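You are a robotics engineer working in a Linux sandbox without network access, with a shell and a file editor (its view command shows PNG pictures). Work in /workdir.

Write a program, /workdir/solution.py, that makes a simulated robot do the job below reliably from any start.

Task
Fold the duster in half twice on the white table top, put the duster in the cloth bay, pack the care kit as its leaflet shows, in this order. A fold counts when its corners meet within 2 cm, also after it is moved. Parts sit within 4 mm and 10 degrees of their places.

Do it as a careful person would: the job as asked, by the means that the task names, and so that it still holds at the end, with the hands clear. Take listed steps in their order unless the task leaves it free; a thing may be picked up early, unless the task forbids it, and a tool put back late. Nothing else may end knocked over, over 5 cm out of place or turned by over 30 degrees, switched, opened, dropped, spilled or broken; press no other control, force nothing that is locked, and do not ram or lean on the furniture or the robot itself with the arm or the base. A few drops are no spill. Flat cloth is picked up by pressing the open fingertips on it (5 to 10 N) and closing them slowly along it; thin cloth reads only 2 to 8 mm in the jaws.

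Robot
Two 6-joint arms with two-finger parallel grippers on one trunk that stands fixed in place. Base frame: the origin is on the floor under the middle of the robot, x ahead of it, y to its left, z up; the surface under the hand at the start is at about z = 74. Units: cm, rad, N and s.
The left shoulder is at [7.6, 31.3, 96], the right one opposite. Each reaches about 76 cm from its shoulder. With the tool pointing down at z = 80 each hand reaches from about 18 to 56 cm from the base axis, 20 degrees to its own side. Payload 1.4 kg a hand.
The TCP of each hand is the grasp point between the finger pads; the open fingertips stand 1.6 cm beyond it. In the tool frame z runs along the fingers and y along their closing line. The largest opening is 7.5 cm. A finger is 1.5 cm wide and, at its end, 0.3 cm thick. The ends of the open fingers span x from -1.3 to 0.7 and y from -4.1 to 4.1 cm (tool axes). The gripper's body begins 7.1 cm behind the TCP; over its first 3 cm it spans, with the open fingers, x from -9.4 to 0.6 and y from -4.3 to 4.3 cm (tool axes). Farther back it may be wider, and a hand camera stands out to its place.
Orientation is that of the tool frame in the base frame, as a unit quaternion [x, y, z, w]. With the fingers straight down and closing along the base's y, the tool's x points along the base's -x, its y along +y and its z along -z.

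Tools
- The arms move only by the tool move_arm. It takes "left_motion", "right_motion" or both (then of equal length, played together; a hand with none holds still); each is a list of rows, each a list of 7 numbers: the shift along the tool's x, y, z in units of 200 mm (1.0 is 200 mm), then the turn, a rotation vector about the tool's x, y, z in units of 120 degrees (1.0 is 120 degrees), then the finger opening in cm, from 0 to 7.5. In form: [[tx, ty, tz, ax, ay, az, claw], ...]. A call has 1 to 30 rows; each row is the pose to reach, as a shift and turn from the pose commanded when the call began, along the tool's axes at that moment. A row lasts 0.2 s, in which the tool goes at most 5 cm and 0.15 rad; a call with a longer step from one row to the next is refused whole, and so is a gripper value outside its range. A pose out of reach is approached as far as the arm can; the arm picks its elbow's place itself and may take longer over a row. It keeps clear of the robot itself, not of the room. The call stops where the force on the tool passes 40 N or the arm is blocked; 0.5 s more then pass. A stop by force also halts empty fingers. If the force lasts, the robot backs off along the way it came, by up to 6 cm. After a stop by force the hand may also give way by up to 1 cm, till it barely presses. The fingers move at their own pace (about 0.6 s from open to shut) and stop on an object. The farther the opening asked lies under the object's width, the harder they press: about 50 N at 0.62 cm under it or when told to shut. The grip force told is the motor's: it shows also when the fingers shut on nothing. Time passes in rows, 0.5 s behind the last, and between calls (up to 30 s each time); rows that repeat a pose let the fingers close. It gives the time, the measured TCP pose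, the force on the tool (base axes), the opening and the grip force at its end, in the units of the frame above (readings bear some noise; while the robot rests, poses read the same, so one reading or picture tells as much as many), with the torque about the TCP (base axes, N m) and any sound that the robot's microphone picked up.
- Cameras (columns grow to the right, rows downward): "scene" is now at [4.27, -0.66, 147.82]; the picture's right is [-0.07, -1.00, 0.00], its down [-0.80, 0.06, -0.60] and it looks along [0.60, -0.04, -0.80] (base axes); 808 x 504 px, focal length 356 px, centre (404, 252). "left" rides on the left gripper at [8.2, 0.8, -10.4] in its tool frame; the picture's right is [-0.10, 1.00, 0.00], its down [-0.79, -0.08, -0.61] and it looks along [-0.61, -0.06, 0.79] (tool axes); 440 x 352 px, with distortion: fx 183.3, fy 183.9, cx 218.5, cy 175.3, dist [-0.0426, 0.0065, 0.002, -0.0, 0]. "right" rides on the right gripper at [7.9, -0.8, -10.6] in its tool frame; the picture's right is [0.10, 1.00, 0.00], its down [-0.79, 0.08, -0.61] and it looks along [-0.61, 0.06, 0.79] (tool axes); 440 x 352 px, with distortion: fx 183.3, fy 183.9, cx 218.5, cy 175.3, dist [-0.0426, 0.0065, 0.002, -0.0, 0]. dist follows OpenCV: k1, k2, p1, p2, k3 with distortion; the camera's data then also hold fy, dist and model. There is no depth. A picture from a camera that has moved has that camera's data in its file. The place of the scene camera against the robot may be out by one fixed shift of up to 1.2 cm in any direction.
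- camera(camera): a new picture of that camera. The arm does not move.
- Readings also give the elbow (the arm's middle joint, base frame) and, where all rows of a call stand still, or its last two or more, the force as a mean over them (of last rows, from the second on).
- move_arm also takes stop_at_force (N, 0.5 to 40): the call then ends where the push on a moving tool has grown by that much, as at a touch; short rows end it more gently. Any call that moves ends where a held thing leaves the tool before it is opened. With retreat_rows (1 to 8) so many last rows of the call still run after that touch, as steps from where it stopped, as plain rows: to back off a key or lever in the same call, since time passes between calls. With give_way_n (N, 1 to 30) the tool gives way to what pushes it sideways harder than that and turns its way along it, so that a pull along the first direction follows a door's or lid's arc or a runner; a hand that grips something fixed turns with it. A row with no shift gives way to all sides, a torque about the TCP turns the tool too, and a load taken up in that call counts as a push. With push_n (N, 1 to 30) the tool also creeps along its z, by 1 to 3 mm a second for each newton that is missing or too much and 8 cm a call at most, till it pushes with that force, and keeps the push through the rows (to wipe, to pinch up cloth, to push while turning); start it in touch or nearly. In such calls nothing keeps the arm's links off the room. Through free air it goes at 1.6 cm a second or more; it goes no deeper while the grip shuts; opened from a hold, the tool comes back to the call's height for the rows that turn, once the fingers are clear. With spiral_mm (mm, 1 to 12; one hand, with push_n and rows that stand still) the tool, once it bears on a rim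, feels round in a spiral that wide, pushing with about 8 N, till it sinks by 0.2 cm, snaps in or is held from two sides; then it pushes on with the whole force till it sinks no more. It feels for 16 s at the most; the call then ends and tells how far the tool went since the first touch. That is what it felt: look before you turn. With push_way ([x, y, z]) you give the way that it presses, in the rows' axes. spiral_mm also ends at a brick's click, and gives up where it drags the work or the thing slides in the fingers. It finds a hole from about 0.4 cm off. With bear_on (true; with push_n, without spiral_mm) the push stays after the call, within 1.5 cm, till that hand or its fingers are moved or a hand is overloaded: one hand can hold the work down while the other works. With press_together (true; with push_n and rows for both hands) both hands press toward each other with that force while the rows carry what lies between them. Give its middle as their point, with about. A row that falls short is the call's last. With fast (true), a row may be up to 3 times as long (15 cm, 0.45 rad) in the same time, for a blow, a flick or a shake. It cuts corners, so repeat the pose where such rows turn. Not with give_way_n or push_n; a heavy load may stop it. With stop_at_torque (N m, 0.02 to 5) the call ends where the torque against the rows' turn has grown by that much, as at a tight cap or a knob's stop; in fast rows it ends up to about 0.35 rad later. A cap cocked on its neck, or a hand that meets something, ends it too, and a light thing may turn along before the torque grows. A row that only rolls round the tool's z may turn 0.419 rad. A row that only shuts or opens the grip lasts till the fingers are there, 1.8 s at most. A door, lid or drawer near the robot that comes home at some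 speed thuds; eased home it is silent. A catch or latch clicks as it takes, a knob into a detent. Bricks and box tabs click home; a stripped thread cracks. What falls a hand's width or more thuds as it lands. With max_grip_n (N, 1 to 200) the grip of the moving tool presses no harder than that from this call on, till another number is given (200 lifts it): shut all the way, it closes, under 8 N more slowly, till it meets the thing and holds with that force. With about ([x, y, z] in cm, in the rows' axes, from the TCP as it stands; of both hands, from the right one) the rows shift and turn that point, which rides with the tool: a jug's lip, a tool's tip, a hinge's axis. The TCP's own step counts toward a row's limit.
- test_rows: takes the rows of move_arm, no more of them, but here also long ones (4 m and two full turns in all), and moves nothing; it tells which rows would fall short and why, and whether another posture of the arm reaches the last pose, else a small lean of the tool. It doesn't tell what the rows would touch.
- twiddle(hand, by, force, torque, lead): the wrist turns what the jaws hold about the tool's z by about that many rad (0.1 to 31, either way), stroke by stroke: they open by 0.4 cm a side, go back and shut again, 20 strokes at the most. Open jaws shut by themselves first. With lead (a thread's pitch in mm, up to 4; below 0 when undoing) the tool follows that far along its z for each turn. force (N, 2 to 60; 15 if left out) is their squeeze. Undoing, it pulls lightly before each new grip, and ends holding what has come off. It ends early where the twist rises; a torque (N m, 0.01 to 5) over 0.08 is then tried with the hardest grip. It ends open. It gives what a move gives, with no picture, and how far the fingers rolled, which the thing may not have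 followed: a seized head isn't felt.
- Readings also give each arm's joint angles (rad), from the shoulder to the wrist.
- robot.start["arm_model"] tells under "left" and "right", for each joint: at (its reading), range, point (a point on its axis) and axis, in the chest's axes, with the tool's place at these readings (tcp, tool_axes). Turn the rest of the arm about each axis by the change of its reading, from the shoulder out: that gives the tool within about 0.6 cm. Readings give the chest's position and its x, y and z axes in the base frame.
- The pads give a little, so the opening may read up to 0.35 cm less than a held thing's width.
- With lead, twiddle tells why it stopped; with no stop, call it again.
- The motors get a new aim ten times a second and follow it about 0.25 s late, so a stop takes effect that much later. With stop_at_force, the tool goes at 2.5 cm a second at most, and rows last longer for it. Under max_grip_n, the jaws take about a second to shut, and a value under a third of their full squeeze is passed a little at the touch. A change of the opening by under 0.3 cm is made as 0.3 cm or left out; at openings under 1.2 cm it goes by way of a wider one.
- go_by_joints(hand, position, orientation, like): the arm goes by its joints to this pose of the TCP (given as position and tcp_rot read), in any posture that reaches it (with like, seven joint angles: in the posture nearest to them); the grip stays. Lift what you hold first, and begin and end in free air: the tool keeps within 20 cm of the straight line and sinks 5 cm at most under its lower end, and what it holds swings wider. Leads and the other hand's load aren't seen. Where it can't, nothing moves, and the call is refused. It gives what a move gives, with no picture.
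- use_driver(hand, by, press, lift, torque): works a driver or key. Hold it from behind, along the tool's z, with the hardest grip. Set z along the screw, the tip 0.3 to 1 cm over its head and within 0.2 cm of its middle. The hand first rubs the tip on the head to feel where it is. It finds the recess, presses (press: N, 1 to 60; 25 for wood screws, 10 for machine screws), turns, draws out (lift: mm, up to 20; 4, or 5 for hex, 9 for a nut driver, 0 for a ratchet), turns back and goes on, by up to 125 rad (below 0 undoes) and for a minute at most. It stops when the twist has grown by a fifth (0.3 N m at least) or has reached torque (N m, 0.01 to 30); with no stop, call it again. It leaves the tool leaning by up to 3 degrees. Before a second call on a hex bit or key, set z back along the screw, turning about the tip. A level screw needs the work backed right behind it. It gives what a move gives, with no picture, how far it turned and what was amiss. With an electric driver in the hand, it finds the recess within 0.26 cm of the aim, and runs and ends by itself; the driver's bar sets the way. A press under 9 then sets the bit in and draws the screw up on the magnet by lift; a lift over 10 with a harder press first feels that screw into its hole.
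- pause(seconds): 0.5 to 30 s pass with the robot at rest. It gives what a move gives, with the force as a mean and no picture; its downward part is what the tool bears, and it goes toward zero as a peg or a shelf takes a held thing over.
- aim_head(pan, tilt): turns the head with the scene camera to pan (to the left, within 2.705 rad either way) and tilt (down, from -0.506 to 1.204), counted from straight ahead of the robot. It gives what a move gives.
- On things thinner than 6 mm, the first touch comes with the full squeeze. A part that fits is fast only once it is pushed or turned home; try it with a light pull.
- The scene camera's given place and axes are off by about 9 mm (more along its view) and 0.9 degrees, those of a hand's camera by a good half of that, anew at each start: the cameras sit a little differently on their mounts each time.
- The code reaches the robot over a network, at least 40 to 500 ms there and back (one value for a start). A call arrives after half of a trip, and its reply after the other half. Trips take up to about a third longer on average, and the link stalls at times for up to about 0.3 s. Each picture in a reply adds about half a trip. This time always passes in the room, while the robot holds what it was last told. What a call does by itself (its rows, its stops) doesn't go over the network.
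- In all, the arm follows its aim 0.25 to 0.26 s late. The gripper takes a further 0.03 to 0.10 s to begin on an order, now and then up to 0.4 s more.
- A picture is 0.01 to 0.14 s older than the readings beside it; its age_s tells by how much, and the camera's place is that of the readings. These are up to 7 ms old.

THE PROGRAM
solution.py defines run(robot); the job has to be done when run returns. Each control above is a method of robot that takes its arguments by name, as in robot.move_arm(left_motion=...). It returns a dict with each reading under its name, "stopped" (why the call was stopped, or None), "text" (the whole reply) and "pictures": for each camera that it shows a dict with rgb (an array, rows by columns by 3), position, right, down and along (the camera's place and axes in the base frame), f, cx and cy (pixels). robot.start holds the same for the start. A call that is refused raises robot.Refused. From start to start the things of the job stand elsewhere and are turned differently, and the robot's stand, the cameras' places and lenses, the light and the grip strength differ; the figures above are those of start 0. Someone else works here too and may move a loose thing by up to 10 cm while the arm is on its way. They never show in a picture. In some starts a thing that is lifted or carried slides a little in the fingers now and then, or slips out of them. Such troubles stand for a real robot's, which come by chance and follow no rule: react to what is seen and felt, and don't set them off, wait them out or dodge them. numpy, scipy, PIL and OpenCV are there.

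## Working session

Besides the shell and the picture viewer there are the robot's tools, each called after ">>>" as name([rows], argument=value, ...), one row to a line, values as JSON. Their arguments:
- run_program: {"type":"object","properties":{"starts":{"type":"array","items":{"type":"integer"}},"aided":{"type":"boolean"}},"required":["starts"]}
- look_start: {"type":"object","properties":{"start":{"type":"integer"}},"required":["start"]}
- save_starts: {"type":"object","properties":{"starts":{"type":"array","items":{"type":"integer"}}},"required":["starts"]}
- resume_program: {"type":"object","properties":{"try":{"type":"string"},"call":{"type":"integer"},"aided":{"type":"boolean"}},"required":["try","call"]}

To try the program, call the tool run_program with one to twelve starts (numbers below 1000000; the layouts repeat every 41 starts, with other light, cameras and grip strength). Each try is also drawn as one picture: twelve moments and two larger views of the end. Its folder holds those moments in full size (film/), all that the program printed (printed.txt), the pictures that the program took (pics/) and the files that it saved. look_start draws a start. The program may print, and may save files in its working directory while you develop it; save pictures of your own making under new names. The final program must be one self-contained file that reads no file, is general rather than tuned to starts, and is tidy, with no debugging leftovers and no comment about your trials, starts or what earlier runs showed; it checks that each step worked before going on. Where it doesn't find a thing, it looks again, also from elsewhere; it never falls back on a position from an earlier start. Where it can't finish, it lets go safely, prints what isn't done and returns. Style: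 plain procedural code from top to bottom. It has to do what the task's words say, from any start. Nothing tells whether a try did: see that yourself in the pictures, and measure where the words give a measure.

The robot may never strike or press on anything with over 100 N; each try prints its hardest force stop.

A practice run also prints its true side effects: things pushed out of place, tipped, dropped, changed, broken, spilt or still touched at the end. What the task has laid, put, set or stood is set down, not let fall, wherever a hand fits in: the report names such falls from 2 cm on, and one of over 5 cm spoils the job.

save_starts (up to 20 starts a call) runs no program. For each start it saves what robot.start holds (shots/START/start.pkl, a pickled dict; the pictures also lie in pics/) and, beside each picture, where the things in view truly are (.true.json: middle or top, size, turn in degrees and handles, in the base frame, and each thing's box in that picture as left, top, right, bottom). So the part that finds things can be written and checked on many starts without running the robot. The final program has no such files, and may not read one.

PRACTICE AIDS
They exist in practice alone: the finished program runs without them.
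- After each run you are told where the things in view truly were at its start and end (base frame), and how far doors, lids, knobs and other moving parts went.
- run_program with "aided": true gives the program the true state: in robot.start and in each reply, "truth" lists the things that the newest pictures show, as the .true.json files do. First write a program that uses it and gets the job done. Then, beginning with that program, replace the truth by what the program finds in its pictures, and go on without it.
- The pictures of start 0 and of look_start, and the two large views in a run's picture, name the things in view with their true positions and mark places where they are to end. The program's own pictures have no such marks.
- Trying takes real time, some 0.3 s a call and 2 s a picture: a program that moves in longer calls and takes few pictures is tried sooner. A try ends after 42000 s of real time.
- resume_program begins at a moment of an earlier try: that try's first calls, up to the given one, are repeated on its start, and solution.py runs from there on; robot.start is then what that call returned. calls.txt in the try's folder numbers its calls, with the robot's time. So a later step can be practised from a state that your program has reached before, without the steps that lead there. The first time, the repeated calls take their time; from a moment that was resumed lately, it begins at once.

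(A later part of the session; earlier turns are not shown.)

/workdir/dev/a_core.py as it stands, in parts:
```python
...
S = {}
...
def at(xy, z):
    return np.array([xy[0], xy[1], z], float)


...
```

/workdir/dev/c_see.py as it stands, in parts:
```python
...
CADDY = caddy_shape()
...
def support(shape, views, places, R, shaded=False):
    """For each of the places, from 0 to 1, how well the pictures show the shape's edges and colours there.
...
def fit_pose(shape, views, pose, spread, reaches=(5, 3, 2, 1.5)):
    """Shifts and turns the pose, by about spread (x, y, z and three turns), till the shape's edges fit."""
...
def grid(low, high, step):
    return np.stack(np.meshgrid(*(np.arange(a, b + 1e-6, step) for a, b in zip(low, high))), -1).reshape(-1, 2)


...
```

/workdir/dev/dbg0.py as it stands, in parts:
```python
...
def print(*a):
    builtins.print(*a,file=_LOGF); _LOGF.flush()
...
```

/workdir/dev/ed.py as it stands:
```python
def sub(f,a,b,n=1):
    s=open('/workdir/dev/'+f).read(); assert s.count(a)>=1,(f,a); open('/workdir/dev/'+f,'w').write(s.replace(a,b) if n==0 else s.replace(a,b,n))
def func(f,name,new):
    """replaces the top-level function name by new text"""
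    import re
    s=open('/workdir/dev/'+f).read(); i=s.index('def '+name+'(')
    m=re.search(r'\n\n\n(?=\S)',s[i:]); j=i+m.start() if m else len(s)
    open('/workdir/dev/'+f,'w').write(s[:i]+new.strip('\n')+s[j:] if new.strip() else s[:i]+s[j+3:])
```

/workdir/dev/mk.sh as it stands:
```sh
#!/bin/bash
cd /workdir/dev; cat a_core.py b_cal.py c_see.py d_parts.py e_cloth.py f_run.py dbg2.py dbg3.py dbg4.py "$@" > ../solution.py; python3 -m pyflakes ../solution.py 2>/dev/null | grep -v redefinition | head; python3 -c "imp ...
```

```bash
cd /workdir/runs && sed -n 489,660p 165_start19/log.txt | cut -c1-210 | head -120; sed -n 511,531p 165_start27/log.txt | cut -c1-200
```

```text
1410.0 insert brown pitch 5 cost 0.53 [ 27.92 -21.59  77.  ] -90.0 0.0
1416.2 look brown 0.73 [ 0.17 -0.17 -0.  ] [29.2, -22.0, 77.0]
1418.2 look brown 0.76 [-0.12 -0.06 -0.  ] [29.2, -22.0, 77.0]
1419.8 gripped right p [ 27.69 -21.99  79.62] aim [ 27.65 -22.08  79.52] F [0.3, -0.2, 0.3] T [-0.03, 0.0, -0.01] gap 1.81 52.0 None
1419.8 in hand 0.46 [-0.08  0.    2.64] [0. 0. 0.] [0. 0. 0.]
1425.7 leans [(-1.0, 0, array([1, 1])), (-1.0, 1, array([-1, -1])), (-1.0, 2, array([ 1, -1])), (-1.0, 3, array([-1,  1]))]
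1425.7 in hand 0.55 [-0.08  0.    2.64] [ 0.17 -0.01  0.15] [ 0.    1.13 -0.03]
1425.7 caddy_from 0.57
1425.7 servo brown [ 0.41 -0.73 -1.15] [ 7.28  8.   -1.76] caddy [ 0.23 -0.52 -0.36] err [ 0.3   0.25 -0.11] [38.2, -44.5, 75.7]
1427.3 caddy_from 0.54
1427.3 servo brown [ 0.09 -0.04  0.05] [0.14 0.36 1.29] caddy [-0.07 -0.24 -0.56] err [ 0.23  0.22 -0.29] [38.2, -44.5, 75.7]
1431.2 entered [1 1] -0.03 right p [ 22.05 -50.08  80.62] aim [ 21.97 -49.7   80.67] F [0.2, -1.8, 0.0] T [0.02, 0.08, -0.02] gap 1.81 52.3 None
1432.6 home 0.27 right p [ 22.01 -50.12  79.87] aim [ 21.97 -49.7   79.17] F [-1.1, 1.0, 8.2] T [0.08, 0.15, -0.02] gap 1.81 51.6 None
1435.0 caddy_from 0.57
1435.0 in pocket brown 0.70 at 0.75 low 0.63
1435.0 insert brown pitch 5 cost 0.70 [ 22.09 -49.86  78.15] -90.0 0.0
1438.2 look brown 0.63 [ 0.15 -1.6   0.  ] [23.3, -50.0, 77.4]
1440.9 look brown 0.52 [-0.11  0.05  0.  ] [23.3, -50.0, 77.4]
1442.7 gripped right p [ 22.05 -50.93  80.7 ] aim [ 22.18 -51.01  80.63] F [-0.1, 0.2, -0.1] T [0.03, 0.03, -0.02] gap 1.83 51.8 None
1442.7 in hand 0.48 [-0.22  0.    2.58] [0. 0. 0.] [0. 0. 0.]
1444.6 leans [(-1.0, 0, array([1, 1])), (-1.0, 1, array([-1, -1])), (-1.0, 2, array([ 1, -1])), (-1.0, 3, array([-1,  1]))]
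1444.6 in hand 0.23 [-0.22  0.    2.58] [ 0.51 -0.01 -0.03] [ 0.01 12.29 -0.06]
1444.6 caddy_from 0.64
1444.6 servo brown [ 0.73 -0.16 -0.91] [-3.69  7.79 -0.13] caddy [ 0.32 -0.25 -0.23] err [ 0.32  0.79 -0.98] [38.2, -44.5, 75.7]
1446.2 caddy_from 0.70
1446.2 servo brown [ 0.07 -1.1  -0.41] [0.52 1.28 1.27] caddy [ 0.18 -0.71 -0.53] err [ 0.25  0.27 -1.28] [38.2, -44.5, 75.7]
1447.2 caddy_from 0.58
1447.2 servo brown [-0.28  0.12 -0.19] [-1.9  -0.69 -2.1 ] caddy [ 0.17 -0.4  -0.31] err [ 0.3   0.75 -0.97] [38.2, -44.5, 75.7]
1448.2 caddy_from 0.57
1448.2 servo brown [-0.09  0.04 -0.09] [-0.5   0.44 -0.81] caddy [ 0.26 -0.48 -0.25] err [ 0.35  0.74 -0.91] [38.2, -44.5, 75.7]
1452.1 entered [1 1] 2.25 right p [ 22.09 -49.25  82.94] aim [ 22.07 -49.66  80.36] F [-3.5, 3.8, 30.3] T [0.56, 0.36, 0.05] gap 1.81 51.9 None
1453.1 in hand 0.36 [ 0.29 -0.01  2.55] [0. 0. 0.] [0. 0. 0.]
1453.1 caddy_from 0.75
1453.1 servo brown [-0.16 -0.67 -0.46] [-9.75 -9.04  1.23] caddy [ 0.36 -0.94 -0.28] err [ 0.34  0.06 -1.09] [38.2, -44.5, 75.7]
1454.4 caddy_from 0.35
1454.4 servo brown [-0.06  1.06 -0.09] [0.44 0.35 0.28] caddy [ 0.47 -0.02 -0.06] err [ 0.64  1.06 -1.02] [38.2, -44.5, 75.7]
1455.3 caddy_from 0.86
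1455.3 servo brown [-0.04 -0.85 -0.12] [0.98 0.1  0.4 ] caddy [ 0.45 -1.13 -0.1 ] err [ 0.56 -0.17 -1.05] [38.2, -44.5, 75.7]
1456.3 caddy_from 0.83
1456.3 servo brown [-0.01 -0.52 -0.08] [-0.57  0.44 -0.93] caddy [ 0.4  -1.22 -0.15] err [ 0.58 -0.14 -1.02] [38.2, -44.5, 75.7]
1461.0 entered [-1 -1] 2.30 right p [ 22.8  -50.74  83.12] aim [ 22.47 -50.91  80.76] F [-3.9, 4.4, 27.1] T [0.47, 0.16, 0.04] gap 1.81 52.1 None
1462.0 in hand 0.42 [ 0.29 -0.01  2.55] [0. 0. 0.] [0. 0. 0.]
1462.0 caddy_from 0.80
1462.0 servo brown [-0.45 -0.74 -0.53] [ 7.78 -8.85 -0.24] caddy [ 0.35 -1.06 -0.25] err [ 0.27 -0.05 -1.06] [38.3, -44.5, 75.7]
1463.3 caddy_from 0.65
1463.3 servo brown [-0.21  1.11 -0.13] [ 0.64 -0.18 -1.32] caddy [ 0.4  -0.6  -0.11] err [ 0.39  0.58 -0.87] [38.3, -44.5, 75.7]
1464.2 caddy_from 0.65
1464.2 servo brown [0.   0.66 0.18] [-0.01  0.18 -0.14] caddy [ 0.38 -0.35 -0.  ] err [ 0.36  0.75 -0.79] [38.3, -44.5, 75.7]
1465.2 caddy_from 0.68
1465.2 servo brown [ 0.06 -0.58 -0.25] [0.24 0.22 0.24] caddy [ 0.44 -0.69 -0.3 ] err [ 0.38  0.36 -1.09] [38.3, -44.5, 75.7]
1469.9 entered [ 1 -1] 2.40 right p [ 22.67 -49.33  83.05] aim [ 22.48 -49.84  80.6 ] F [-2.4, 4.4, 29.7] T [0.57, 0.49, 0.06] gap 1.81 51.9 None
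1470.8 in hand 0.39 [ 0.29 -0.01  2.55] [0. 0. 0.] [0. 0. 0.]
1470.8 caddy_from 0.65
1470.8 servo brown [ 0.58 -0.27 -0.36] [-9.59  7.87  0.2 ] caddy [ 0.36 -0.89 -0.21] err [ 0.3   0.22 -1.04] [38.3, -44.5, 75.7]
1472.1 caddy_from 0.82
1472.1 servo brown [ 0.21 -0.07 -0.35] [0.88 0.95 0.84] caddy [ 0.34 -1.15 -0.32] err [ 0.15 -0.2  -1.17] [38.3, -44.5, 75.7]
1473.2 caddy_from 0.82
1473.2 servo brown [-0.    0.08 -0.07] [ 0.26  0.03 -0.01] caddy [ 0.31 -1.13 -0.35] err [ 0.15 -0.18 -1.2 ] [38.3, -44.5, 75.7]
1477.1 entered [-1  1] 2.32 right p [ 22.3  -50.82  83.01] aim [ 22.54 -50.55  80.7 ] F [-2.7, 3.8, 25.3] T [0.19, 0.15, 0.01] gap 1.81 52.3 None
1478.1 in hand 0.29 [ 0.29 -0.01  2.55] [0. 0. 0.] [0. 0. 0.]
1478.1 caddy_from 0.74
1478.1 servo brown [ 0.88 -0.7  -0.28] [ 8.1   6.81 -0.71] caddy [ 0.36 -1.01 -0.27] err [ 0.28  0.16 -1.05] [38.3, -44.5, 75.7]
1479.4 caddy_from 0.58
1479.4 servo brown [-0.47  1.07 -0.52] [ 0.68  0.8  -0.55] caddy [ 0.25 -0.41 -0.38] err [ 0.21  0.67 -1.03] [38.3, -44.5, 75.7]
1480.3 caddy_from 0.57
1480.3 servo brown [-0.01  0.14 -0.23] [0.2  0.37 0.62] caddy [ 0.28 -0.61 -0.47] err [ 0.23  0.45 -1.16] [38.3, -44.5, 75.7]
1481.2 caddy_from 0.58
1481.2 servo brown [ 0.02 -0.04 -0.22] [0.36 0.45 0.94] caddy [ 0.24 -0.61 -0.54] err [ 0.19  0.42 -1.19] [38.3, -44.5, 75.7]
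1485.2 entered [1 1] 1.00 right p [ 22.25 -50.38  81.44] aim [ 22.3  -49.73  80.26] F [-1.5, -0.6, 12.0] T [0.57, 0.16, -0.08] gap 1.81 52.2 None
1486.2 in hand 0.22 [ 0.29 -0.01  2.55] [0. 0. 0.] [0. 0. 0.]
1486.2 caddy_from 0.77
1486.2 servo brown [-0.3   0.23 -0.32] [-8.33 -8.96 -0.1 ] caddy [ 0.33 -0.99 -0.26] err [ 0.29  0.31 -1.05] [38.3, -44.5, 75.7]
1487.4 caddy_from 0.70
1487.4 servo brown [-0.14  0.17  0.05] [-0.64 -0.06 -1.38] caddy [ 0.44 -0.98  0.01] err [ 0.45  0.37 -0.91] [38.3, -44.5, 75.7]
1488.4 caddy_from 0.82
1488.4 servo brown [ 0.19 -0.54 -0.07] [ 0.23 -0.27  1.42] caddy [ 0.48 -1.1  -0.04] err [ 0.43  0.14 -0.94] [38.3, -44.5, 75.7]
1489.3 caddy_from 0.79
1489.3 servo brown [-0.01  0.03  0.05] [ 0.08  0.3  -0.75] caddy [ 0.41 -1.12 -0.04] err [ 0.42  0.22 -0.92] [38.3, -44.5, 75.7]
1493.2 entered [-1 -1] 2.15 right p [ 22.83 -50.75  83.08] aim [ 22.55 -50.52  80.96] F [-2.5, 1.4, 21.8] T [0.44, 0.11, 0.1] gap 1.81 51.9 None
1500.0 in hand 0.11 [-0.22  0.    2.58] [0. 0. 0.] [0. 0. 0.]
1501.6 stood right p [ 27.22 -25.31  80.17] aim [ 27.15 -25.37  79.25] F [-2.2, -0.3, 11.8] T [-0.12, 0.12, 0.0] gap 1.81 51.9 None
1508.0 caddy 0.7539792300378376 [ 37.14 -44.36  74.  ] 0.2157049340401945 [38.3, -44.5, 75.7]
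1508.0 insert brown pitch 5 cost 0.54 [ 27.65 -25.22  77.  ] -90.0 0.0
1513.6 look brown 0.81 [-1.45 -0.07 -0.  ] [27.3, -25.4, 77.0]
1516.2 look brown 0.72 [ 0.05  0.05 -0.  ] [27.3, -25.4, 77.0]
1518.1 gripped right p [ 25.68 -25.37  79.55] aim [ 25.67 -25.31  79.52] F [0.4, -1.3, 0.6] T [0.04, 0.01, 0.0] gap 1.83 51.6 None
1518.1 in hand 0.47 [-0.34 -0.    2.6 ] [0. 0. 0.] [0. 0. 0.]
1523.8 leans [(-1.0, 0, array([1, 1])), (-1.0, 1, array([-1, -1])), (-1.0, 2, array([ 1, -1])), (-1.0, 3, array([-1,  1]))]
1523.8 in hand 0.57 [-0.34 -0.    2.6 ] [0.14 0.01 0.3 ] [0.   0.38 0.03]
1523.8 caddy_from 0.55
1523.8 servo brown [ 0.59 -0.69 -0.94] [ 8.25  8.17 -2.02] caddy [ 0.32 -0.42 -0.27] err [0.32 0.51 0.15] [38.3, -44.5, 75.7]
1525.5 caddy_from 0.57
1525.5 servo brown [ 0.05 -0.1  -0.04] [-0.1   0.04  1.5 ] caddy [ 0.05 -0.26 -0.6 ] err [ 0.31  0.38 -0.18] [38.3, -44.5, 75.7]
1526.5 caddy_from 0.56
1526.5 servo brown [0.06 0.05 0.03] [-0.08 -0.09  0.64] caddy [ 0.11 -0.13 -0.56] err [ 0.19  0.41 -0.12] [38.3, -44.5, 75.7]
1530.4 entered [1 1] 1.60 right p [ 22.21 -49.57  82.34] aim [ 22.15 -49.45  80.74] F [-1.7, -0.4, 17.2] T [0.15, 0.04, 0.02] gap 1.83 51.8 None
1531.4 in hand 0.38 [-0.2   0.01  2.9 ] [0. 0. 0.] [0. 0. 0.]
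1531.4 caddy_from 0.61
1531.4 servo brown [-0.32  0.43 -0.25] [-9.03 -9.25 -1.52] caddy [ 0.38 -0.44 -0.29] err [0.3  0.4  0.11] [38.3, -44.5, 75.7]
1532.7 caddy_from 0.64
1532.7 servo brown [-0.05 -0.06  0.26] [ 0.21  0.52 -0.64] caddy [ 0.41 -0.69  0.05] err [0.26 0.41 0.34] [38.3, -44.5, 75.7]
1536.6 entered [-1 -1] 0.96 right p [ 22.14 -49.36  82.37] aim [ 22.38 -49.71  81.5 ] F [-1.5, 3.0, 8.5] T [0.0, 0.0, 0.01] gap 1.81 52.2 None
1537.6 in hand 0.67 [-0.2   0.01  2.9 ] [0. 0. 0.] [0. 0. 0.]
1537.6 caddy_from 0.57
1537.6 servo brown [-0.7  -0.59 -0.92] [ 7.79 -9.25  0.29] caddy [ 0.38 -0.41 -0.32] err [0.33 0.41 0.1 ] [38.3, -44.5, 75.7]
1538.9 caddy_from 0.63
1538.9 servo brown [ 0.08 -0.05 -0.16] [ 0.69 -0.05  0.14] caddy [ 0.38 -0.53 -0.28] err [0.3  0.32 0.08] [38.3, -44.5, 75.7]
1542.9 entered [ 1 -1] -0.02 right p [ 22.32 -50.01  81.01] aim [ 22.36 -49.66  81.02] F [-0.4, -0.8, -0.1] T [0.01, 0.0, 0.03] gap 1.81 52.5 None
1544.3 home -0.14 right p [ 22.3  -50.04  79.85] aim [ 22.36 -49.66  79.52] F [-0.9, 0.8, 3.5] T [0.06, -0.02, 0.0] gap 1.81 51.8 None
1546.6 caddy_from 0.61
1546.6 in pocket brown 0.67 at 0.90 low 0.57
1546.6 insert brown pitch 5 cost 0.70 [ 22.09 -49.86  78.3 ] -90.0 0.0
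1549.6 look brown 0.57 [ 0.19 -0.08  0.  ] [23.4, -50.0, 77.4]
1551.5 look brown 0.52 [-0.01  0.09 -0.  ] [23.4, -50.0, 77.4]
1553.5 gripped right p [ 22.26 -49.46  80.79] aim [ 22.32 -49.43  80.79] F [0.1, -0.4, 0.2] T [0.0, 0.03, -0.02] gap 1.83 52.0 None
1553.5 in hand 0.37 [-0.18  0.    2.54] [0. 0. 0.] [0. 0. 0.]
1555.2 leans [(-1.0, 0, array([1, 1])), (-1.0, 1, array([-1, -1])), (-1.0, 2, array([ 1, -1])), (-1.0, 3, array([-1,  1]))]
1555.2 in hand 0.58 [-0.18  0.    2.54] [0. 0. 0.] [0. 0. 0.]
1555.2 caddy_from 0.57
1555.2 servo brown [ 0.79 -0.7  -0.8 ] [ 7.87  7.68 -1.32] caddy [ 0.36 -0.39 -0.27] err [ 0.3  -0.35 -1.21] [38.3, -44.5, 75.7]
1458.5 insert white pitch 15 cost 0.79 [33.6  -5.96 77.  ] -0.0 0.0
1461.6 look white 0.58 [-0.04 -0.02  0.  ] [32.6, -5.8, 77.0]
1464.2 look white 0.60 [-0.07 -0.05  0.  ] [32.6, -5.8, 77.0]
1465.9 gripped right p [33.17 -6.31 79.5 ] aim [33.06 -6.49 79.14] F [-0.1, -0.2, 0.9] T [0.01, 0.02, 0.02] gap 1.81 58.7 None
1465.9 in hand 0.65 [0.24 0.   2.49] [0. 0. 0.] [0. 0. 0.]
1467.8    PLAY stopped in row 7 (right hand): the held thing left the tool; the commanded pose is now the measured one []
1471.6 search white 1 0.43 [75.7 12.2 77. ] 0.39 [ 58.9 -23.1  75. ] 0.23 [ 31.6 -25.5  78. ] [-2.8, -91.9, 0.9]
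1479.7 search white 3 0.34 [75.7 12.3 77. ] 0.34 [78.6 12.6 74.9] [-2.8, -91.9, 0.9]
1488.9 search white 5 0.33 [73.8 19.4 77. ] 0.41 [ 76.3 -60.1  75. ] None
1500.5 search white 3 0.27 [ 76.9 -59.9  77. ] 0.40 [ 73.1 -58.4  74.9] None
1510.6 search white 9 0.32 [76.4 12.1 77. ] 0.34 [45.4 30.2 74.9] None
1523.0 search white 3 0.34 [47.3 30.6 77. ] 0.32 [49.3 32.  75. ] None
1532.4 search white 13 0.33 [75.9 12.3 77. ] 0.33 [75.1 13.5 75. ] None
1553.5 search white 3 0.31 [76.5 12.4 77. ] 0.33 [78.3 12.5 75. ] None
1559.5 search white 17 0.33 [74.5 19.7 77. ] 0.34 [ 62.  -56.2  75. ] None
1580.3 search white 3 0.24 [ 67.8 -54.7  77. ] 0.34 [ 68.2 -55.   75. ] None
1586.5 search white 21 0.30 [74.  19.5 77. ] 0.31 [74.7 13.5 74.9] None
1612.2 search white 3 0.35 [75.9 12.3 77. ] 0.32 [78.2 12.5 75. ] None
1618.3 search white 25 0.32 [74.1 19.6 77. ] 0.25 [93.8 32.6 75. ] None
1642.0 search white 3 0.29 [75.4 19.8 77. ] 0.37 [78.6 20.4 75. ] None
1642.0 Not done: packing the part 'white' (the part 'white' is not to be found).
```

```bash
cd /workdir/runs && python3 - <<'EOF'
import glob,re
n=0;tot=0
for f in sorted(glob.glob('*/log.txt')):
    L=open(f).read().split('\n')
    for i,l in enumerate(L):
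        if ' gripped ' in l:
            tot+=1
            for j in range(i+1,min(i+8,len(L))):
                if ' stood ' in L[j] or ' entered ' in L[j] or ' gripped' in L[j]: break
                if 'search' in L[j]:
                    n+=1
                    print(f[:12], l[:60], l[-22:], '|', [x[7:60] for x in L[i+1:j] if 'PLAY' in x], L[j][7:20], L[j][-24:]); break
print(n,tot)
EOF
```

```text
020_start18/  110.1 gripped left p [54.5  47.45 78.38] aim [54.65 47.41 7 01] gap 5.75 52.0 None | ['   PLAY stopped in row 5 (left hand): the held thing '] search tin 1  0.83 [53.51 45.78 76.3 ]
022_start6/l  240.9 gripped left p [33.82 45.15 79.87] aim [34.01 45.34 8 .0] gap 5.62 56.9 None | ['   PLAY stopped in row 5 (left hand): the held thing '] search cork 1 0.53 [30.   40.37 77.75]
022_start6/l  259.3 gripped left p [28.41 38.89 79.97] aim [28.45 38.91 7 .03] gap 0.0 39.7 None | [] search cork 1 0.53 [30.01 40.36 77.75]
022_start6/l  278.4 gripped left p [28.84 39.73 79.9 ] aim [28.84 39.76 7 .01] gap 0.0 44.1 None | [] search cork 1 0.53 [29.62 39.88 77.75]
022_start6/l  296.7 gripped left p [28.24 38.81 79.87] aim [28.28 38.81 7 0.0] gap 0.0 43.9 None | [] search cork 1 0.53 [30.02 40.39 77.75]
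022_start6/l  314.3 gripped left p [29.08 39.67 79.91] aim [29.03 39.61 7 .02] gap 0.0 43.9 None | [] search cork 1 0.53 [30.06 40.42 77.75]
022_start6/l  331.2 gripped left p [28.94 39.65 80.01] aim [28.99 39.57 8 .03] gap 0.0 43.7 None | [] search cork 1 0.53 [30.   40.36 77.75]
022_start6/l  350.0 gripped left p [28.47 39.2  79.96] aim [28.45 39.19 7 .03] gap 0.0 43.7 None | [] search cork 1 0.52 [29.99 40.36 77.75]
022_start6/l  367.7 gripped left p [29.03 39.82 79.91] aim [28.95 39.76 7 .04] gap 0.0 43.5 None | [] search cork 1 0.53 [30.01 40.36 77.75]
022_start7/l  153.4 gripped right p [27.    1.01 79.09] aim [26.86  1.08  02] gap 3.07 60.1 None | ['   PLAY stopped in row 13 (right hand): the held thin'] search pot 1  5 [ 28.03 -23.25  76.9 ]
022_start7/l  233.1 gripped right p [40.07 -4.64 75.55] aim [27.95  3.13  .03] gap 0.2 60.0 None | [] search tin 1  0.77 [28.19  3.32 76.3 ]
022_start7/l  253.9 gripped right p [39.43 -9.15 75.42] aim [27.76  2.91  .04] gap 0.0 44.8 None | [] search tin 1  0.76 [28.19  3.32 76.3 ]
022_start7/l  274.7 gripped right p [39.32 -8.91 75.45] aim [27.77  2.99  .01] gap 0.0 46.9 None | [] search tin 1  0.77 [28.18  3.32 76.3 ]
022_start7/l  295.4 gripped right p [39.34 -8.98 75.44] aim [27.71  3.    .06] gap 0.0 45.2 None | [] search tin 1  0.77 [28.19  3.31 76.3 ]
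022_start7/l  316.2 gripped right p [39.42 -9.05 75.43] aim [27.7   2.98  .08] gap 0.0 40.4 None | [] search tin 1  0.76 [28.18  3.31 76.3 ]
022_start7/l  337.4 gripped right p [39.1  -9.24 75.45] aim [27.76  2.99  .06] gap 0.0 46.3 None | [] search tin 1  0.77 [28.19  3.32 76.3 ]
024_start10/  539.2 gripped left p [27.26 44.34 79.57] aim [27.28 44.4  7 .03] gap 1.8 60.0 None | ['   PLAY stopped in row 5 (left hand): the held thing '] search black  8]))] [22.4, 42.8, 74.9]
024_start6/l  162.5 gripped right p [ 28.78 -15.06  78.49] aim [ 28.67 -1 01] gap 5.71 56.9 None | ['   PLAY stopped in row 7 (right hand): the held thing'] search tin 1  ]))] [29.6, -16.5, 76.3]
024_start6/l  319.2 gripped right p [ 50.52 -12.84  78.75] aim [ 50.49 -1 01] gap 4.55 56.1 None | [] search tin 1  ]))] [50.4, -13.7, 76.9]
024_start6/l  350.6 gripped right p [ 48.41 -12.93  77.42] aim [ 48.28 -1 03] gap 5.74 56.7 None | ['   PLAY stopped in row 8 (right hand): the held thing'] search tin 1  ]))] [39.9, -13.9, 76.3]
025_start7/l  114.7 gripped left p [39.94 30.43 79.03] aim [39.89 30.48 7 02] gap 3.07 59.9 None | ['   PLAY stopped in row 5 (left hand): the held thing '] search pot 1  75.6] [36.0, 30.5, 75.6]
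026_start21/  126.0 gripped left p [25.17 14.51 79.24] aim [25.09 14.63 7 01] gap 3.07 57.3 None | ['   PLAY stopped in row 14 (left hand): the held thing'] search pot 1  75.6] [32.8, 30.6, 75.6]
042_start1/l  101.0 gripped left p [39.79 13.29 78.41] aim [39.68 13.24 7 03] gap 5.75 50.2 None | ['   PLAY stopped in row 7 (left hand): the held thing '] search tin 1  76.9] [39.2, 11.3, 76.3]
042_start7/l   99.2 gripped left p [35.64 15.73 79.57] aim [35.62 15.67 7 02] gap 1.82 59.4 None | ['   PLAY stopped in row 17 (left hand): the held thing'] search black  74.9] [24.2, 40.2, 74.9]
073_start10/  357.8 gripped left p [48.49 10.44 78.37] aim [48.44 10.52 7 01] gap 5.72 59.7 None | ['   PLAY stopped in row 6 (left hand): the held thing '] search tin 1  76.9] [47.6, 10.6, 76.3]
077_start21/   84.1 gripped left p [25.3  14.56 79.28] aim [25.24 14.54 7 03] gap 3.07 57.5 None | ['   PLAY stopped in row 16 (left hand): the held thing'] search pot 1  75.6] [32.2, 28.9, 76.9]
080_start10/  256.8 gripped left p [25.78 14.01 79.6 ] aim [25.73 14.06 7 .04] gap 1.8 59.9 None | ['   PLAY stopped in row 7 (left hand): the held thing '] search white  78. ] [21.9, 16.6, 74.9]
080_start18/  103.2 gripped left p [47.21 11.69 80.28] aim [47.28 11.72 8 .0] gap 5.75 52.4 None | ['   PLAY stopped in row 13 (left hand): the held thing'] search cork 1 76.3] [42.7, 27.0, 75.3]
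124_start19/  142.7 gripped left p [61.37 17.83 79.15] aim [61.45 17.57 7 .04] gap 0.0 40.4 None | [] search pot 1  75.6] [65.1, 16.4, 76.9]
164_start10/  261.8 gripped left p [25.84 14.4  79.5 ] aim [25.82 14.42 7 .01] gap 1.8 60.2 None | ['   PLAY stopped in row 18 (left hand): the held thing'] search white  78. ] [43.7, 44.6, 74.9]
165_start1/l   74.8 gripped left p [25.98 11.51 79.59] aim [25.96 11.46 7 02] gap 1.82 49.8 None | ['   PLAY stopped in row 23 (left hand): the held thing'] search white  74.9] [34.9, 41.5, 77.0]
165_start27/ 1465.9 gripped right p [33.17 -6.31 79.5 ] aim [33.06 -6.49  02] gap 1.81 58.7 None | ['   PLAY stopped in row 7 (right hand): the held thing'] search white  78. ] [-2.8, -91.9, 0.9]
165_start7/l 1245.7 gripped left p [35.45 39.29 80.2 ] aim [35.41 39.11 8 .0] gap 4.09 59.1 None | ['   PLAY stopped in row 5 (left hand): the held thing '] search bottle 76.2] [42.4, 34.7, 76.2]
165_start9/l 1927.7 gripped right p [ 27.92 -31.21  77.72] aim [ 27.25 -2 .15] gap 0.0 35.4 None | ['   PLAY stopped in row 3 (right hand): the force on t'] search white  8. ] [27.0, -32.0, 74.9]
34 1090
```

```bash
cd /workdir/dev && sed -n 1,304p c_see.py
```

```text
# ---------------------------------------------------------------- shapes

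# Colours against the table's white: log red/green, log green/blue and log brightness, then their tolerances.
COLOURS = {"red": (0.95, 0.05, -0.9, 0.25, 0.12, 0.6), "green": (-0.52, 0.45, -0.9, 0.2, 0.18, 0.6),
           "amber": (0.46, 0.52, -1.0, 0.11, 0.14, 0.5), "cork": (0.245, 0.375, -0.45, 0.06, 0.08, 0.5),
           "brown": (0.29, 0.19, -1.15, 0.09, 0.08, 0.4), "black": (0.0, -0.03, -1.35, 0.07, 0.08, 0.35),
           "yellow": (0.19, 0.87, -0.5, 0.08, 0.2, 0.6), "cream": (0.07, 0.15, -0.5, 0.07, 0.09, 0.5),
           "white": (0.0, 0.025, -0.15, 0.06, 0.06, 0.55), "foam": (-0.15, 0.08, -1.2, 0.1, 0.1, 0.45),
           "card": (0.3, 0.35, -0.6, 0.1, 0.12, 0.6)}

# Along a finger: z, the x of its back and its thickness, in tool axes.
FINGER = [(1.6, -0.9, 0.25), (0.0, -2.0, 0.45), (-1.0, -2.6, 0.65), (-2.0, -3.3, 1.1), (-3.0, -4.0, 1.55),
          (-4.0, -4.7, 1.95), (-5.0, -5.5, 2.3), (-6.0, -6.3, 2.7), (-7.0, -7.0, 3.0)]


def shape_of(size, is_round, edges, skin):
    """edges: (point, direction, normal, other normal, is a crease); skin: (point, normal, colour)."""
    return {"size": np.array(size), "round": is_round, "edges": [np.array(column) for column in zip(*edges)],
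            "skin": [np.array(column) for column in zip(*skin)]}


def box_shape(size, colour):
    half, axes, edges, skin = np.array(size) / 2, np.eye(3), [], []
    for i, j, k in ((0, 1, 2), (1, 2, 0), (2, 0, 1)):
        count = max(3, round(size[i] * 1.2))
        for a in (1, -1):
            for b in (1, -1):
                edges += [(half * (a * axes[j] + b * axes[k] + t * axes[i]), axes[i], a * axes[j], b * axes[k], True)
                          for t in np.linspace(-1, 1, 2 * count + 1)[1::2] * 0.9]
                skin += [(half * (a * axes[i] + 0.45 * b * axes[j] + t * axes[k]), a * axes[i], colour)
                         for t in (-0.5, 0.5)]
    return shape_of(size, False, edges, skin)


def round_shape(sections):
    """A body of revolution from (lower z, its radius, upper z, its radius, colour), bottom first."""
    height, width, edges, skin = sections[-1][2], 2 * max(section[1] for section in sections), [], []
    for n in range(24):
        out, before, after = (at(heading((n + d) * math.pi / 12), 0) for d in (0, -0.5, 0.5))
        for k, (z0, r0, z1, r1, colour) in enumerate(sections):
            low, high = out * r0 + UP * (z0 - height / 2), out * r1 + UP * (z1 - height / 2)
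            slope = UP * (r0 - r1) / (z1 - z0)
            count = max(2, round((z1 - z0) * 1.2))
            edges += [(low + (high - low) * t, unit(high - low), before + slope, after + slope, False)
                      for t in np.linspace(0, 1, 2 * count + 1)[1::2]]
            if k == 0 or colour != sections[k - 1][4]:
                edges.append((low, np.cross(UP, out), out, -UP if k == 0 else out, True))
            if n % 3 == 0:
                skin.append(((low + high) / 2, unit(out + slope), colour))
        edges.append((high, np.cross(UP, out), out, UP, True))
        if n % 4 == 0:
            skin.append((high - out * r1 / 2, UP, colour))
    return shape_of((width, width, height), True, edges, skin)


# The kit's parts in the leaflet's order, with the frame at their middle and z along their upright axis.
PARTS = {"pot": round_shape([(0, 1.6, 3.9, 1.6, "white"), (4.0, 1.47, 5.8, 1.47, "red")]),
         "tin": round_shape([(0, 2.87, 4.6, 2.9, "green")]),
         "bottle": round_shape([(0, 2.17, 2.0, 2.17, "amber"), (2.0, 2.18, 7.3, 2.18, "cream"),
                                (7.3, 2.25, 9.6, 1.05, "amber"), (9.65, 1.22, 11.2, 1.22, "black")]),
         "cork": box_shape((5.7, 2.7, 7.5), "cork"),
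         **{colour: box_shape((1.9, 1.9, 6.0), colour) for colour in ("black", "brown", "yellow", "white")}}
STICKS = ("black", "brown", "yellow", "white")

# The caddy, with its frame on the table under its middle and x towards the cloth bay.
FOAM_Z, RIM_Z, FLOOR_Z = 3.05, 3.4, 0.4
CADDY_HALF, BAY_X, BAY_HALF = np.array([17.35, 11.0]), 6.35, 10.6
ROUND_POCKETS = {"bottle": (-8.7, 6.8, 2.3), "tin": (-8.7, 0.0, 3.0), "pot": (-8.7, -6.8, 1.7)}
FRONT_ROW_X, STICK_POCKETS_Y, LABEL_X = -14.93, (9.15, 5.45, -5.45, -9.15), -16.69


def level_edges(x, y, half_x, half_y, z, spacing, sides=(0, 1, 2, 3)):
    """Edge points round a level rectangle; its sides are counted from the far one to the left."""
    edges = []
    for side in sides:
        out = at(heading(side * math.pi / 2), 0)
        along = np.cross(UP, out)
        count = max(2, round(2 * (half_x if side % 2 else half_y) / spacing))
        edges += [([x, y, z] + (out + t * along) * [half_x, half_y, 0], along, UP, UP, True)
                  for t in np.linspace(-1, 1, 2 * count + 1)[1::2] * 0.92]
    return edges


def caddy_shape():
    edges, skin = level_edges(FRONT_ROW_X, 0, 1.41, 2.96, FOAM_Z, 0.7), []
    for x, y, radius in ROUND_POCKETS.values():
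        for out in (at(heading(n * math.pi / 12), 0) for n in range(24)):
            edges.append(([x, y, FOAM_Z] + out * radius, np.cross(UP, out), UP, UP, True))
    for y in STICK_POCKETS_Y:
        edges += level_edges(FRONT_ROW_X, y, 1.01, 1.01, FOAM_Z, 0.65)
        edges += level_edges(LABEL_X, y, 0.55, 1.33, FOAM_Z, 0.65, (0, 1, 3))
    edges += level_edges(BAY_X, 0, 11.0, 11.0, RIM_Z, 1.3, (0, 1, 3))
    edges += level_edges(BAY_X, 0, BAY_HALF, BAY_HALF, RIM_Z, 1.3)
    edges += level_edges(-11.0, 0, 6.35, 11.0, FOAM_Z, 1.1, (1, 2, 3))
    for y in np.linspace(-10, 10, 7):
        skin += [([x, y, FOAM_Z], UP, "foam") for x in (-5.2, -12.3, -13.2)]
        skin += [([x, y, RIM_Z], UP, "card") for x in (-3.5, 6.0, 16.0)]
    return shape_of((34.7, 22.0, RIM_Z), False, edges, skin)


CADDY = caddy_shape()
TABLE_HALF = np.array([35.0, 60.2])
TABLE = shape_of((*2 * TABLE_HALF, 0), False, level_edges(0, 0, *TABLE_HALF, 0, 2.0, (0, 1, 3)),
                 [([x, y, 0], UP, "white") for x in (-15, 10, 31) for y in (-56, 25, 56)])


def finger_points(opening, side):
    return np.array([[x, side * (opening / 2 + y), z] for z, back, thick in FINGER
                     for x in np.linspace(0.7, back, 4) for y in (0, thick)])


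# ---------------------------------------------------------------- seeing things

def studied(cam):
    """Adds to a picture what the searches need: what the robot itself hides, its colours and its edges."""
    rgb = cam["rgb"]
    pixels = np.dstack(np.meshgrid(np.arange(1.5, rgb.shape[1], 4), np.arange(1.5, rgb.shape[0], 4)))
    on_plate = np.zeros(pixels.shape[:2], bool)
    for level in PLATE[2] + np.array([0.2, -4.0, -8.0]):
        x, y, _ = np.moveaxis(on_plane(cam, pixels, level), -1, 0)
        on_plate |= (x < PLATE[0] + 1.2) & (np.abs(y) < PLATE[1]) & (cam["pose"][0][2] > level)
    hidden = cv2.resize(np.uint8(on_plate), rgb.shape[1::-1])
    if cam["name"] in SIDE:
        mounted = dict(cam, pose=S["fix"][cam["name"]]["mount"])
        below = int(project(mounted, [0.7, 0, -5.5])[1])
        hidden[below:] |= S["own gripper"][cam["name"]][below:]
        for side in (1, -1):
            cv2.fillPoly(hidden, [cv2.convexHull(np.int32(project(mounted, finger_points(cam["gap"], side)) + 0.5))], 1)
        hidden = cv2.dilate(hidden, np.ones((7, 7), np.uint8))
    table = np.stack(np.meshgrid(np.arange(20.0, 75, 1.5), np.arange(-65.0, 45, 1.5), TABLE_Z), -1).reshape(-1, 3)
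    seen = sample(rgb * (1 - hidden[..., None]), project(cam, table), 0).astype(float)
    seen = seen[(seen.min(1) > 0.68 * seen.max(1)) & (seen.min(1) > 0.6 * np.percentile(seen.min(1), 99))]
    logs = np.log((rgb + 6.0) / ((np.median(seen, 0) if len(seen) > 8 else np.full(3, 165.0)) + 6)).astype(np.float32)
    root = np.sqrt(rgb.astype(np.float32) + 4)
    soft = cv2.GaussianBlur(root, (0, 0), 0.9)
    across, down = cv2.Sobel(soft, -1, 1, 0, scale=1 / 8), cv2.Sobel(soft, -1, 0, 1, scale=1 / 8)
    return dict(cam, free=1 - hidden, root=root, likeness={},
                tones=np.dstack([logs[..., 0] - logs[..., 1], logs[..., 1] - logs[..., 2], logs.mean(2)]),
                slopes=np.dstack([(across ** 2).sum(2), (across * down).sum(2), (down ** 2).sum(2)]))


def look(name):
    return studied(picture(name))


def likeness(view, colour):
    """For each pixel, from 0 to 1, how well it has this colour."""
    if colour not in view["likeness"]:
        centre, tolerance = np.float32(COLOURS[colour]).reshape(2, 3)
        view["likeness"][colour] = np.exp(-0.5 * (((view["tones"] - centre) / tolerance) ** 2).sum(2))
    return view["likeness"][colour]


def edges_seen(shape, view, places, R):
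    """For the shape at each of the places: its edge points, their pixels and normals, and which of them show."""
    points, directions, normals, others, crease = shape["edges"]
    points = places[:, None] + points @ R.T
    to_camera = view["pose"][0] - points
    first, second = ((to_camera * (n @ R.T)).sum(-1) > 0 for n in (normals, others))
    pixels = project(view, points)
    along = unit(project(view, points + 0.05 * directions @ R.T) - pixels)
    shows = ((first != second) | (first & crease)) & (sample(view["free"], pixels, 0) > 0)
    return points, pixels, along[..., ::-1] * [-1, 1], shows


def support(shape, views, places, R, shaded=False):
    """For each of the places, from 0 to 1, how well the pictures show the shape's edges and colours there.
    In the shade of a hand, colours count for little."""
    sums = np.zeros((4, len(places)))
    for view in views:
        _, pixels, normals, shows = edges_seen(shape, view, places, R)
        slopes, nx, ny = sample(view["slopes"], pixels), normals[..., 0], normals[..., 1]
        square = slopes[..., 0] * nx * nx + 2 * slopes[..., 1] * nx * ny + slopes[..., 2] * ny * ny
        total = slopes[..., 0] + slopes[..., 2]
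        sums[:2] += [(shows * (square / (total + 0.015)) ** 3).sum(1), shows.sum(1)]
        points, normals, colours = shape["skin"]
        points = places[:, None] + points @ R.T
        pixels = project(view, points)
        shows = ((unit(view["pose"][0] - points) * (normals @ R.T)).sum(-1) > 0.2) & (sample(view["free"], pixels, 0) > 0)
        for colour in set(colours):
            some = colours == colour
            sums[2] += (sample(likeness(view, colour), pixels[:, some]) * shows[:, some]).sum(1)
        sums[3] += shows.sum(1)
    return sums[0] / (sums[1] + 5) * np.minimum(1, 0.75 * shaded + sums[2] / (sums[3] + 1) / 0.5)


def nearest_edges(view, pixels, normals, reach):
    """Looks along each normal for the picture's edge; gives its pixel and whether there is one."""
    steps = np.arange(-reach - 1, reach + 1.01, 0.5)
    lines = pixels[:, None] + steps[:, None] * normals[:, None]
    profile = sum(sample(view["root"], lines + k * normals[:, None, ::-1] * [1, -1]) for k in (-1, 0, 1)) / 3
    slope, steps = np.linalg.norm(profile[:, 2:] - profile[:, :-2], axis=2), steps[1:-1]
    peaks = (slope[:, 1:-1] >= slope[:, 2:]) & (slope[:, 1:-1] >= slope[:, :-2])
    best = np.argmax(peaks * np.sqrt(slope[:, 1:-1]) * np.exp(-0.5 * (steps[1:-1] / reach) ** 2), 1) + 1
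    before, top, after = (slope[np.arange(len(best)), best + k] for k in (-1, 0, 1))
    offset = steps[best] + 0.25 * np.clip((before - after) / np.minimum(before - 2 * top + after, -1e-6), -1, 1)
    return pixels + offset[:, None] * normals, (top > 0.15) & peaks.any(1)


def fit_pose(shape, views, pose, spread, reaches=(5, 3, 2, 1.5)):
    """Shifts and turns the pose, by about spread (x, y, z and three turns), till the shape's edges fit."""
    change = np.zeros(6)
    for reach in reaches:
        p, R = nudged(pose, change)
        targets = []
        for view in views:
            _, pixels, normals, shows = (a[0] for a in edges_seen(shape, view, p[None], R))
            if shows.sum() > 5:
                found, good = nearest_edges(view, pixels[shows], normals[shows], reach)
                targets.append((view, shape["edges"][0][shows][good], found[good], normals[shows][good]))

        def errors(x):
            place, axes = nudged(pose, x)
            return np.concatenate([((project(view, place + points @ axes.T) - found) * normals).sum(1)
                                   for view, points, found, normals in targets])

        if targets:
            change = robust_fit(errors, change, np.maximum(spread, 1e-5), (reach / 3,))
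    return nudged(pose, change)


def grid(low, high, step):
    return np.stack(np.meshgrid(*(np.arange(a, b + 1e-6, step) for a, b in zip(low, high))), -1).reshape(-1, 2)


def best_pose(shape, views, spots, z, turns, shaded=False):
    """Tries the shape at these spots in each of the turns and polishes the best. Gives its support and pose."""
    places = np.column_stack([spots, np.full(len(spots), z)])
    scores = np.array([support(shape, views, places, R, shaded) for R in turns])
    best = (0.0, None)
    for index in np.argsort(-scores, axis=None)[:4]:
        turn, place = divmod(index, len(spots))
        upright = shape["round"] and turns[turn][2, 2] > 0.5
        p, R = fit_pose(shape, views, (places[place], turns[turn]), [1, 1, 0, 0, 0, 0 if upright else 0.3], (3, 2, 1.5))
        best = max(best, (float(support(shape, views, p[None], R, shaded)[0]), (p, R)), key=lambda pair: pair[0])
    return best


def upper_part(shape, low):
    """The shape without what lies below low in its own frame."""
    return dict(shape, **{key: [column[shape[key][0][:, 2] > low] for column in shape[key]] for key in ("edges", "skin")})


def stances(name, fallen):
    """The ways in which a part can rest on the table: the height of its middle, and its axes at all headings."""
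    shape = PARTS[name]
    if not fallen:
        period = math.pi if name == "cork" else math.pi / 2
        yaws = [0.0] if shape["round"] else np.arange(0, period, math.pi / 10)
        return [(shape["size"][2] / 2, [rot([0, 0, yaw]) for yaw in yaws])]
    yaws = np.arange(0, 2 * math.pi if shape["round"] else math.pi, math.pi / 12)
    return [(shape["size"][down] / 2, [rot([0, 0, yaw]) @ rot(math.pi / 2 * np.eye(3)[1 - down]) for yaw in yaws])
            for down in ((0, 1) if name == "cork" else (0,))]


def colour_votes(colour, views, spots, heights):
    """How much the pictures show this colour, and not a wide patch of it, at these levels over each spot."""
    votes, seen = np.zeros(len(spots)), np.ones(len(spots))
    for view in views:
        like = likeness(view, colour)
        if colour == "white":
            light = view["tones"][..., 2]
            around = cv2.medianBlur(np.uint8(np.clip(128 + 100 * light, 0, 255)), 31) / np.float32(100) - 1.28
            like = like * cv2.GaussianBlur(np.minimum(np.abs(light - around), 0.15), (0, 0), 2)
        like = like - 0.8 * cv2.blur(like, (41, 41))
        for height in heights:
            pixels = project(view, np.column_stack([spots, np.full(len(spots), height)]))
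            free = sample(view["free"], pixels, 0)
            votes += free * sample(like, pixels)
            seen += free
    return votes / seen


def find_part(name, views, spots, level, fallen):
    """The best pose of the part resting on this level at one of the spots, with its support."""
    best, colour = (0.0, None), {"pot": "red", "tin": "green", "bottle": "amber"}.get(name, name)
    for half, turns in stances(name, fallen):
        heights = {"pot": [4.6, 5.6], "bottle": [6.3, 7.3]}.get(name, [0.4 * half, half, 1.9 * half])
        votes = colour_votes(colour, views, spots, level + np.array([half] if fallen else heights))
        if fallen and name in ("pot", "bottle"):
            votes = np.max([colour_votes(colour, views, spots + (2.0 if name == "pot" else 2.8) * heading(angle),
                                         [level + half]) for angle in np.arange(8) * math.pi / 4], 0)
        elif name == "bottle":
            votes = np.minimum(votes, colour_votes("black", views, spots, [level + 10.2, level + 11.2])) + 0.1 * votes
        tried = spots[np.argsort(-votes)[:(400 if name in ("white", "bottle") else 120) * (3 if fallen else 1)]]
        best = max(best, best_pose(PARTS[name], views, tried, level + half, turns), key=lambda pair: pair[0])
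    return best


def find_caddy(views):
    """The caddy's pose and its support; its dark foam and its card bay tell where to try it."""
    spots = grid((18, -75), (80, 20), 1.5)
    points, _, colours = CADDY["skin"]
    best = (-1.0, None, None)
    for yaw in np.arange(-0.6, 0.61, 0.1):
        places = np.column_stack([spots, np.full(len(spots), TABLE_Z)])[:, None] + points @ rot([0, 0, yaw]).T
        votes = sum(sample(likeness(view, colour), project(view, places[:, colours == colour]), 0).sum(1)
                    for view in views for colour in set(colours))
        best = max(best, (votes.max(), spots[votes.argmax()], yaw), key=lambda entry: entry[0])
    _, spot, yaw = best
    return best_pose(CADDY, views, grid(spot - 2.4, spot + 2.4, 0.4), TABLE_Z,
                     [rot([0, 0, yaw + turn]) for turn in np.arange(-0.12, 0.121, 0.03)])
```

```bash
cd /workdir/dev && cat > /tmp/e.py <<'EOF'
from ed import *
func('d_parts.py','caddy_from','''
def caddy_from(view):
    """The caddy's pose as this close picture shows it, or None if it is no longer there."""
    def support_of(pose):
        return support(CADDY, [view], pose[0][None], pose[1], shaded=True)[0]

    p, R = S["caddy"]
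    places = np.array([p + at(shift, z) for shift in grid((-1.6, -1.6), (1.6, 1.6), 0.2) for z in (-0.35, 0.0, 0.35)])
    likely = places[np.argsort(-support(CADDY, [view], places, R, shaded=True))[:4]]
    pose = max((fit_pose(CADDY, [view], (place, R), [0.5, 0.5, 0.2, 0.004, 0.004, 0.015], (7, 4, 2, 1.5))
                for place in (p, *likely)), key=support_of)
    print("caddy_from %.2f" % support_of(pose))  # DEV
    return pose if support_of(pose) > 0.25 else None
''')
EOF
cp d_parts.py d_parts_v1.py; PYTHONPATH=. python3 /tmp/e.py; ./mk.sh l2.py; ls ../runs/165_start19/*.pkl | grep state; ls ../runs/165_start19/pics | wc -l; ls ../runs/165_start19/pics | sed -n 700,706p; cat p8.py; cat ../runs/165_start19/pics/$(ls ../runs/165_start19/pics | grep right.json | tail -1)
```

```text
../runs/165_start19/state_edge32.pkl
../runs/165_start19/state_edge93.pkl
../runs/165_start19/state_turned52.pkl
../runs/165_start19/state_turned62.pkl
1228
2003_scene.png
2006_scene.json
2006_scene.png
2008_left.json
2008_left.png
2010_left.json
2010_left.png
import os; os.chdir('/workdir/dev')
for f in('a_core','b_cal','c_see','d_parts'): exec(open(f+'.py').read())
import pickle,glob,json,sys
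np.set_printoptions(suppress=True,precision=2,linewidth=200)
TN={'pot':'touch up pot','tin':'green beeswax tin','bottle':'worktop oil bottle','cork':'cork block',**{c:c+' filler stick' for c in ("black", "brown", "yellow", "white")}}
accepted=lambda *a:True
def load(run,tag='survey'):
    S.update(pickle.load(open(f'/workdir/runs/{run}/state_{tag}.pkl','rb')))
def pic(run,n,g=7.5):
    f=glob.glob(f'/workdir/runs/{run}/pics/{n:03d}_*.png')[0]; name=f[:-4].split('_')[-1]
    j=json.load(open(f[:-3]+'json')); j['rgb']=cv2.imread(f)[:,:,::-1].copy()
    return studied(calibrated(dict(camera_of(j),name=name,gap=g)))
{"position": [22.67, -32.95, 97.2], "right": [0.6616, 0.7496, 0.0177], "down": [0.5564, -0.5066, 0.6586], "along": [0.5027, -0.426, -0.7522], "f": 183.3, "cx": 218.5, "cy": 175.3, "fy": 183.9, "dist": [-0.0426, 0.0065, 0.002, -0.0, 0], "model": "radial", "age_s": 0.078}
```

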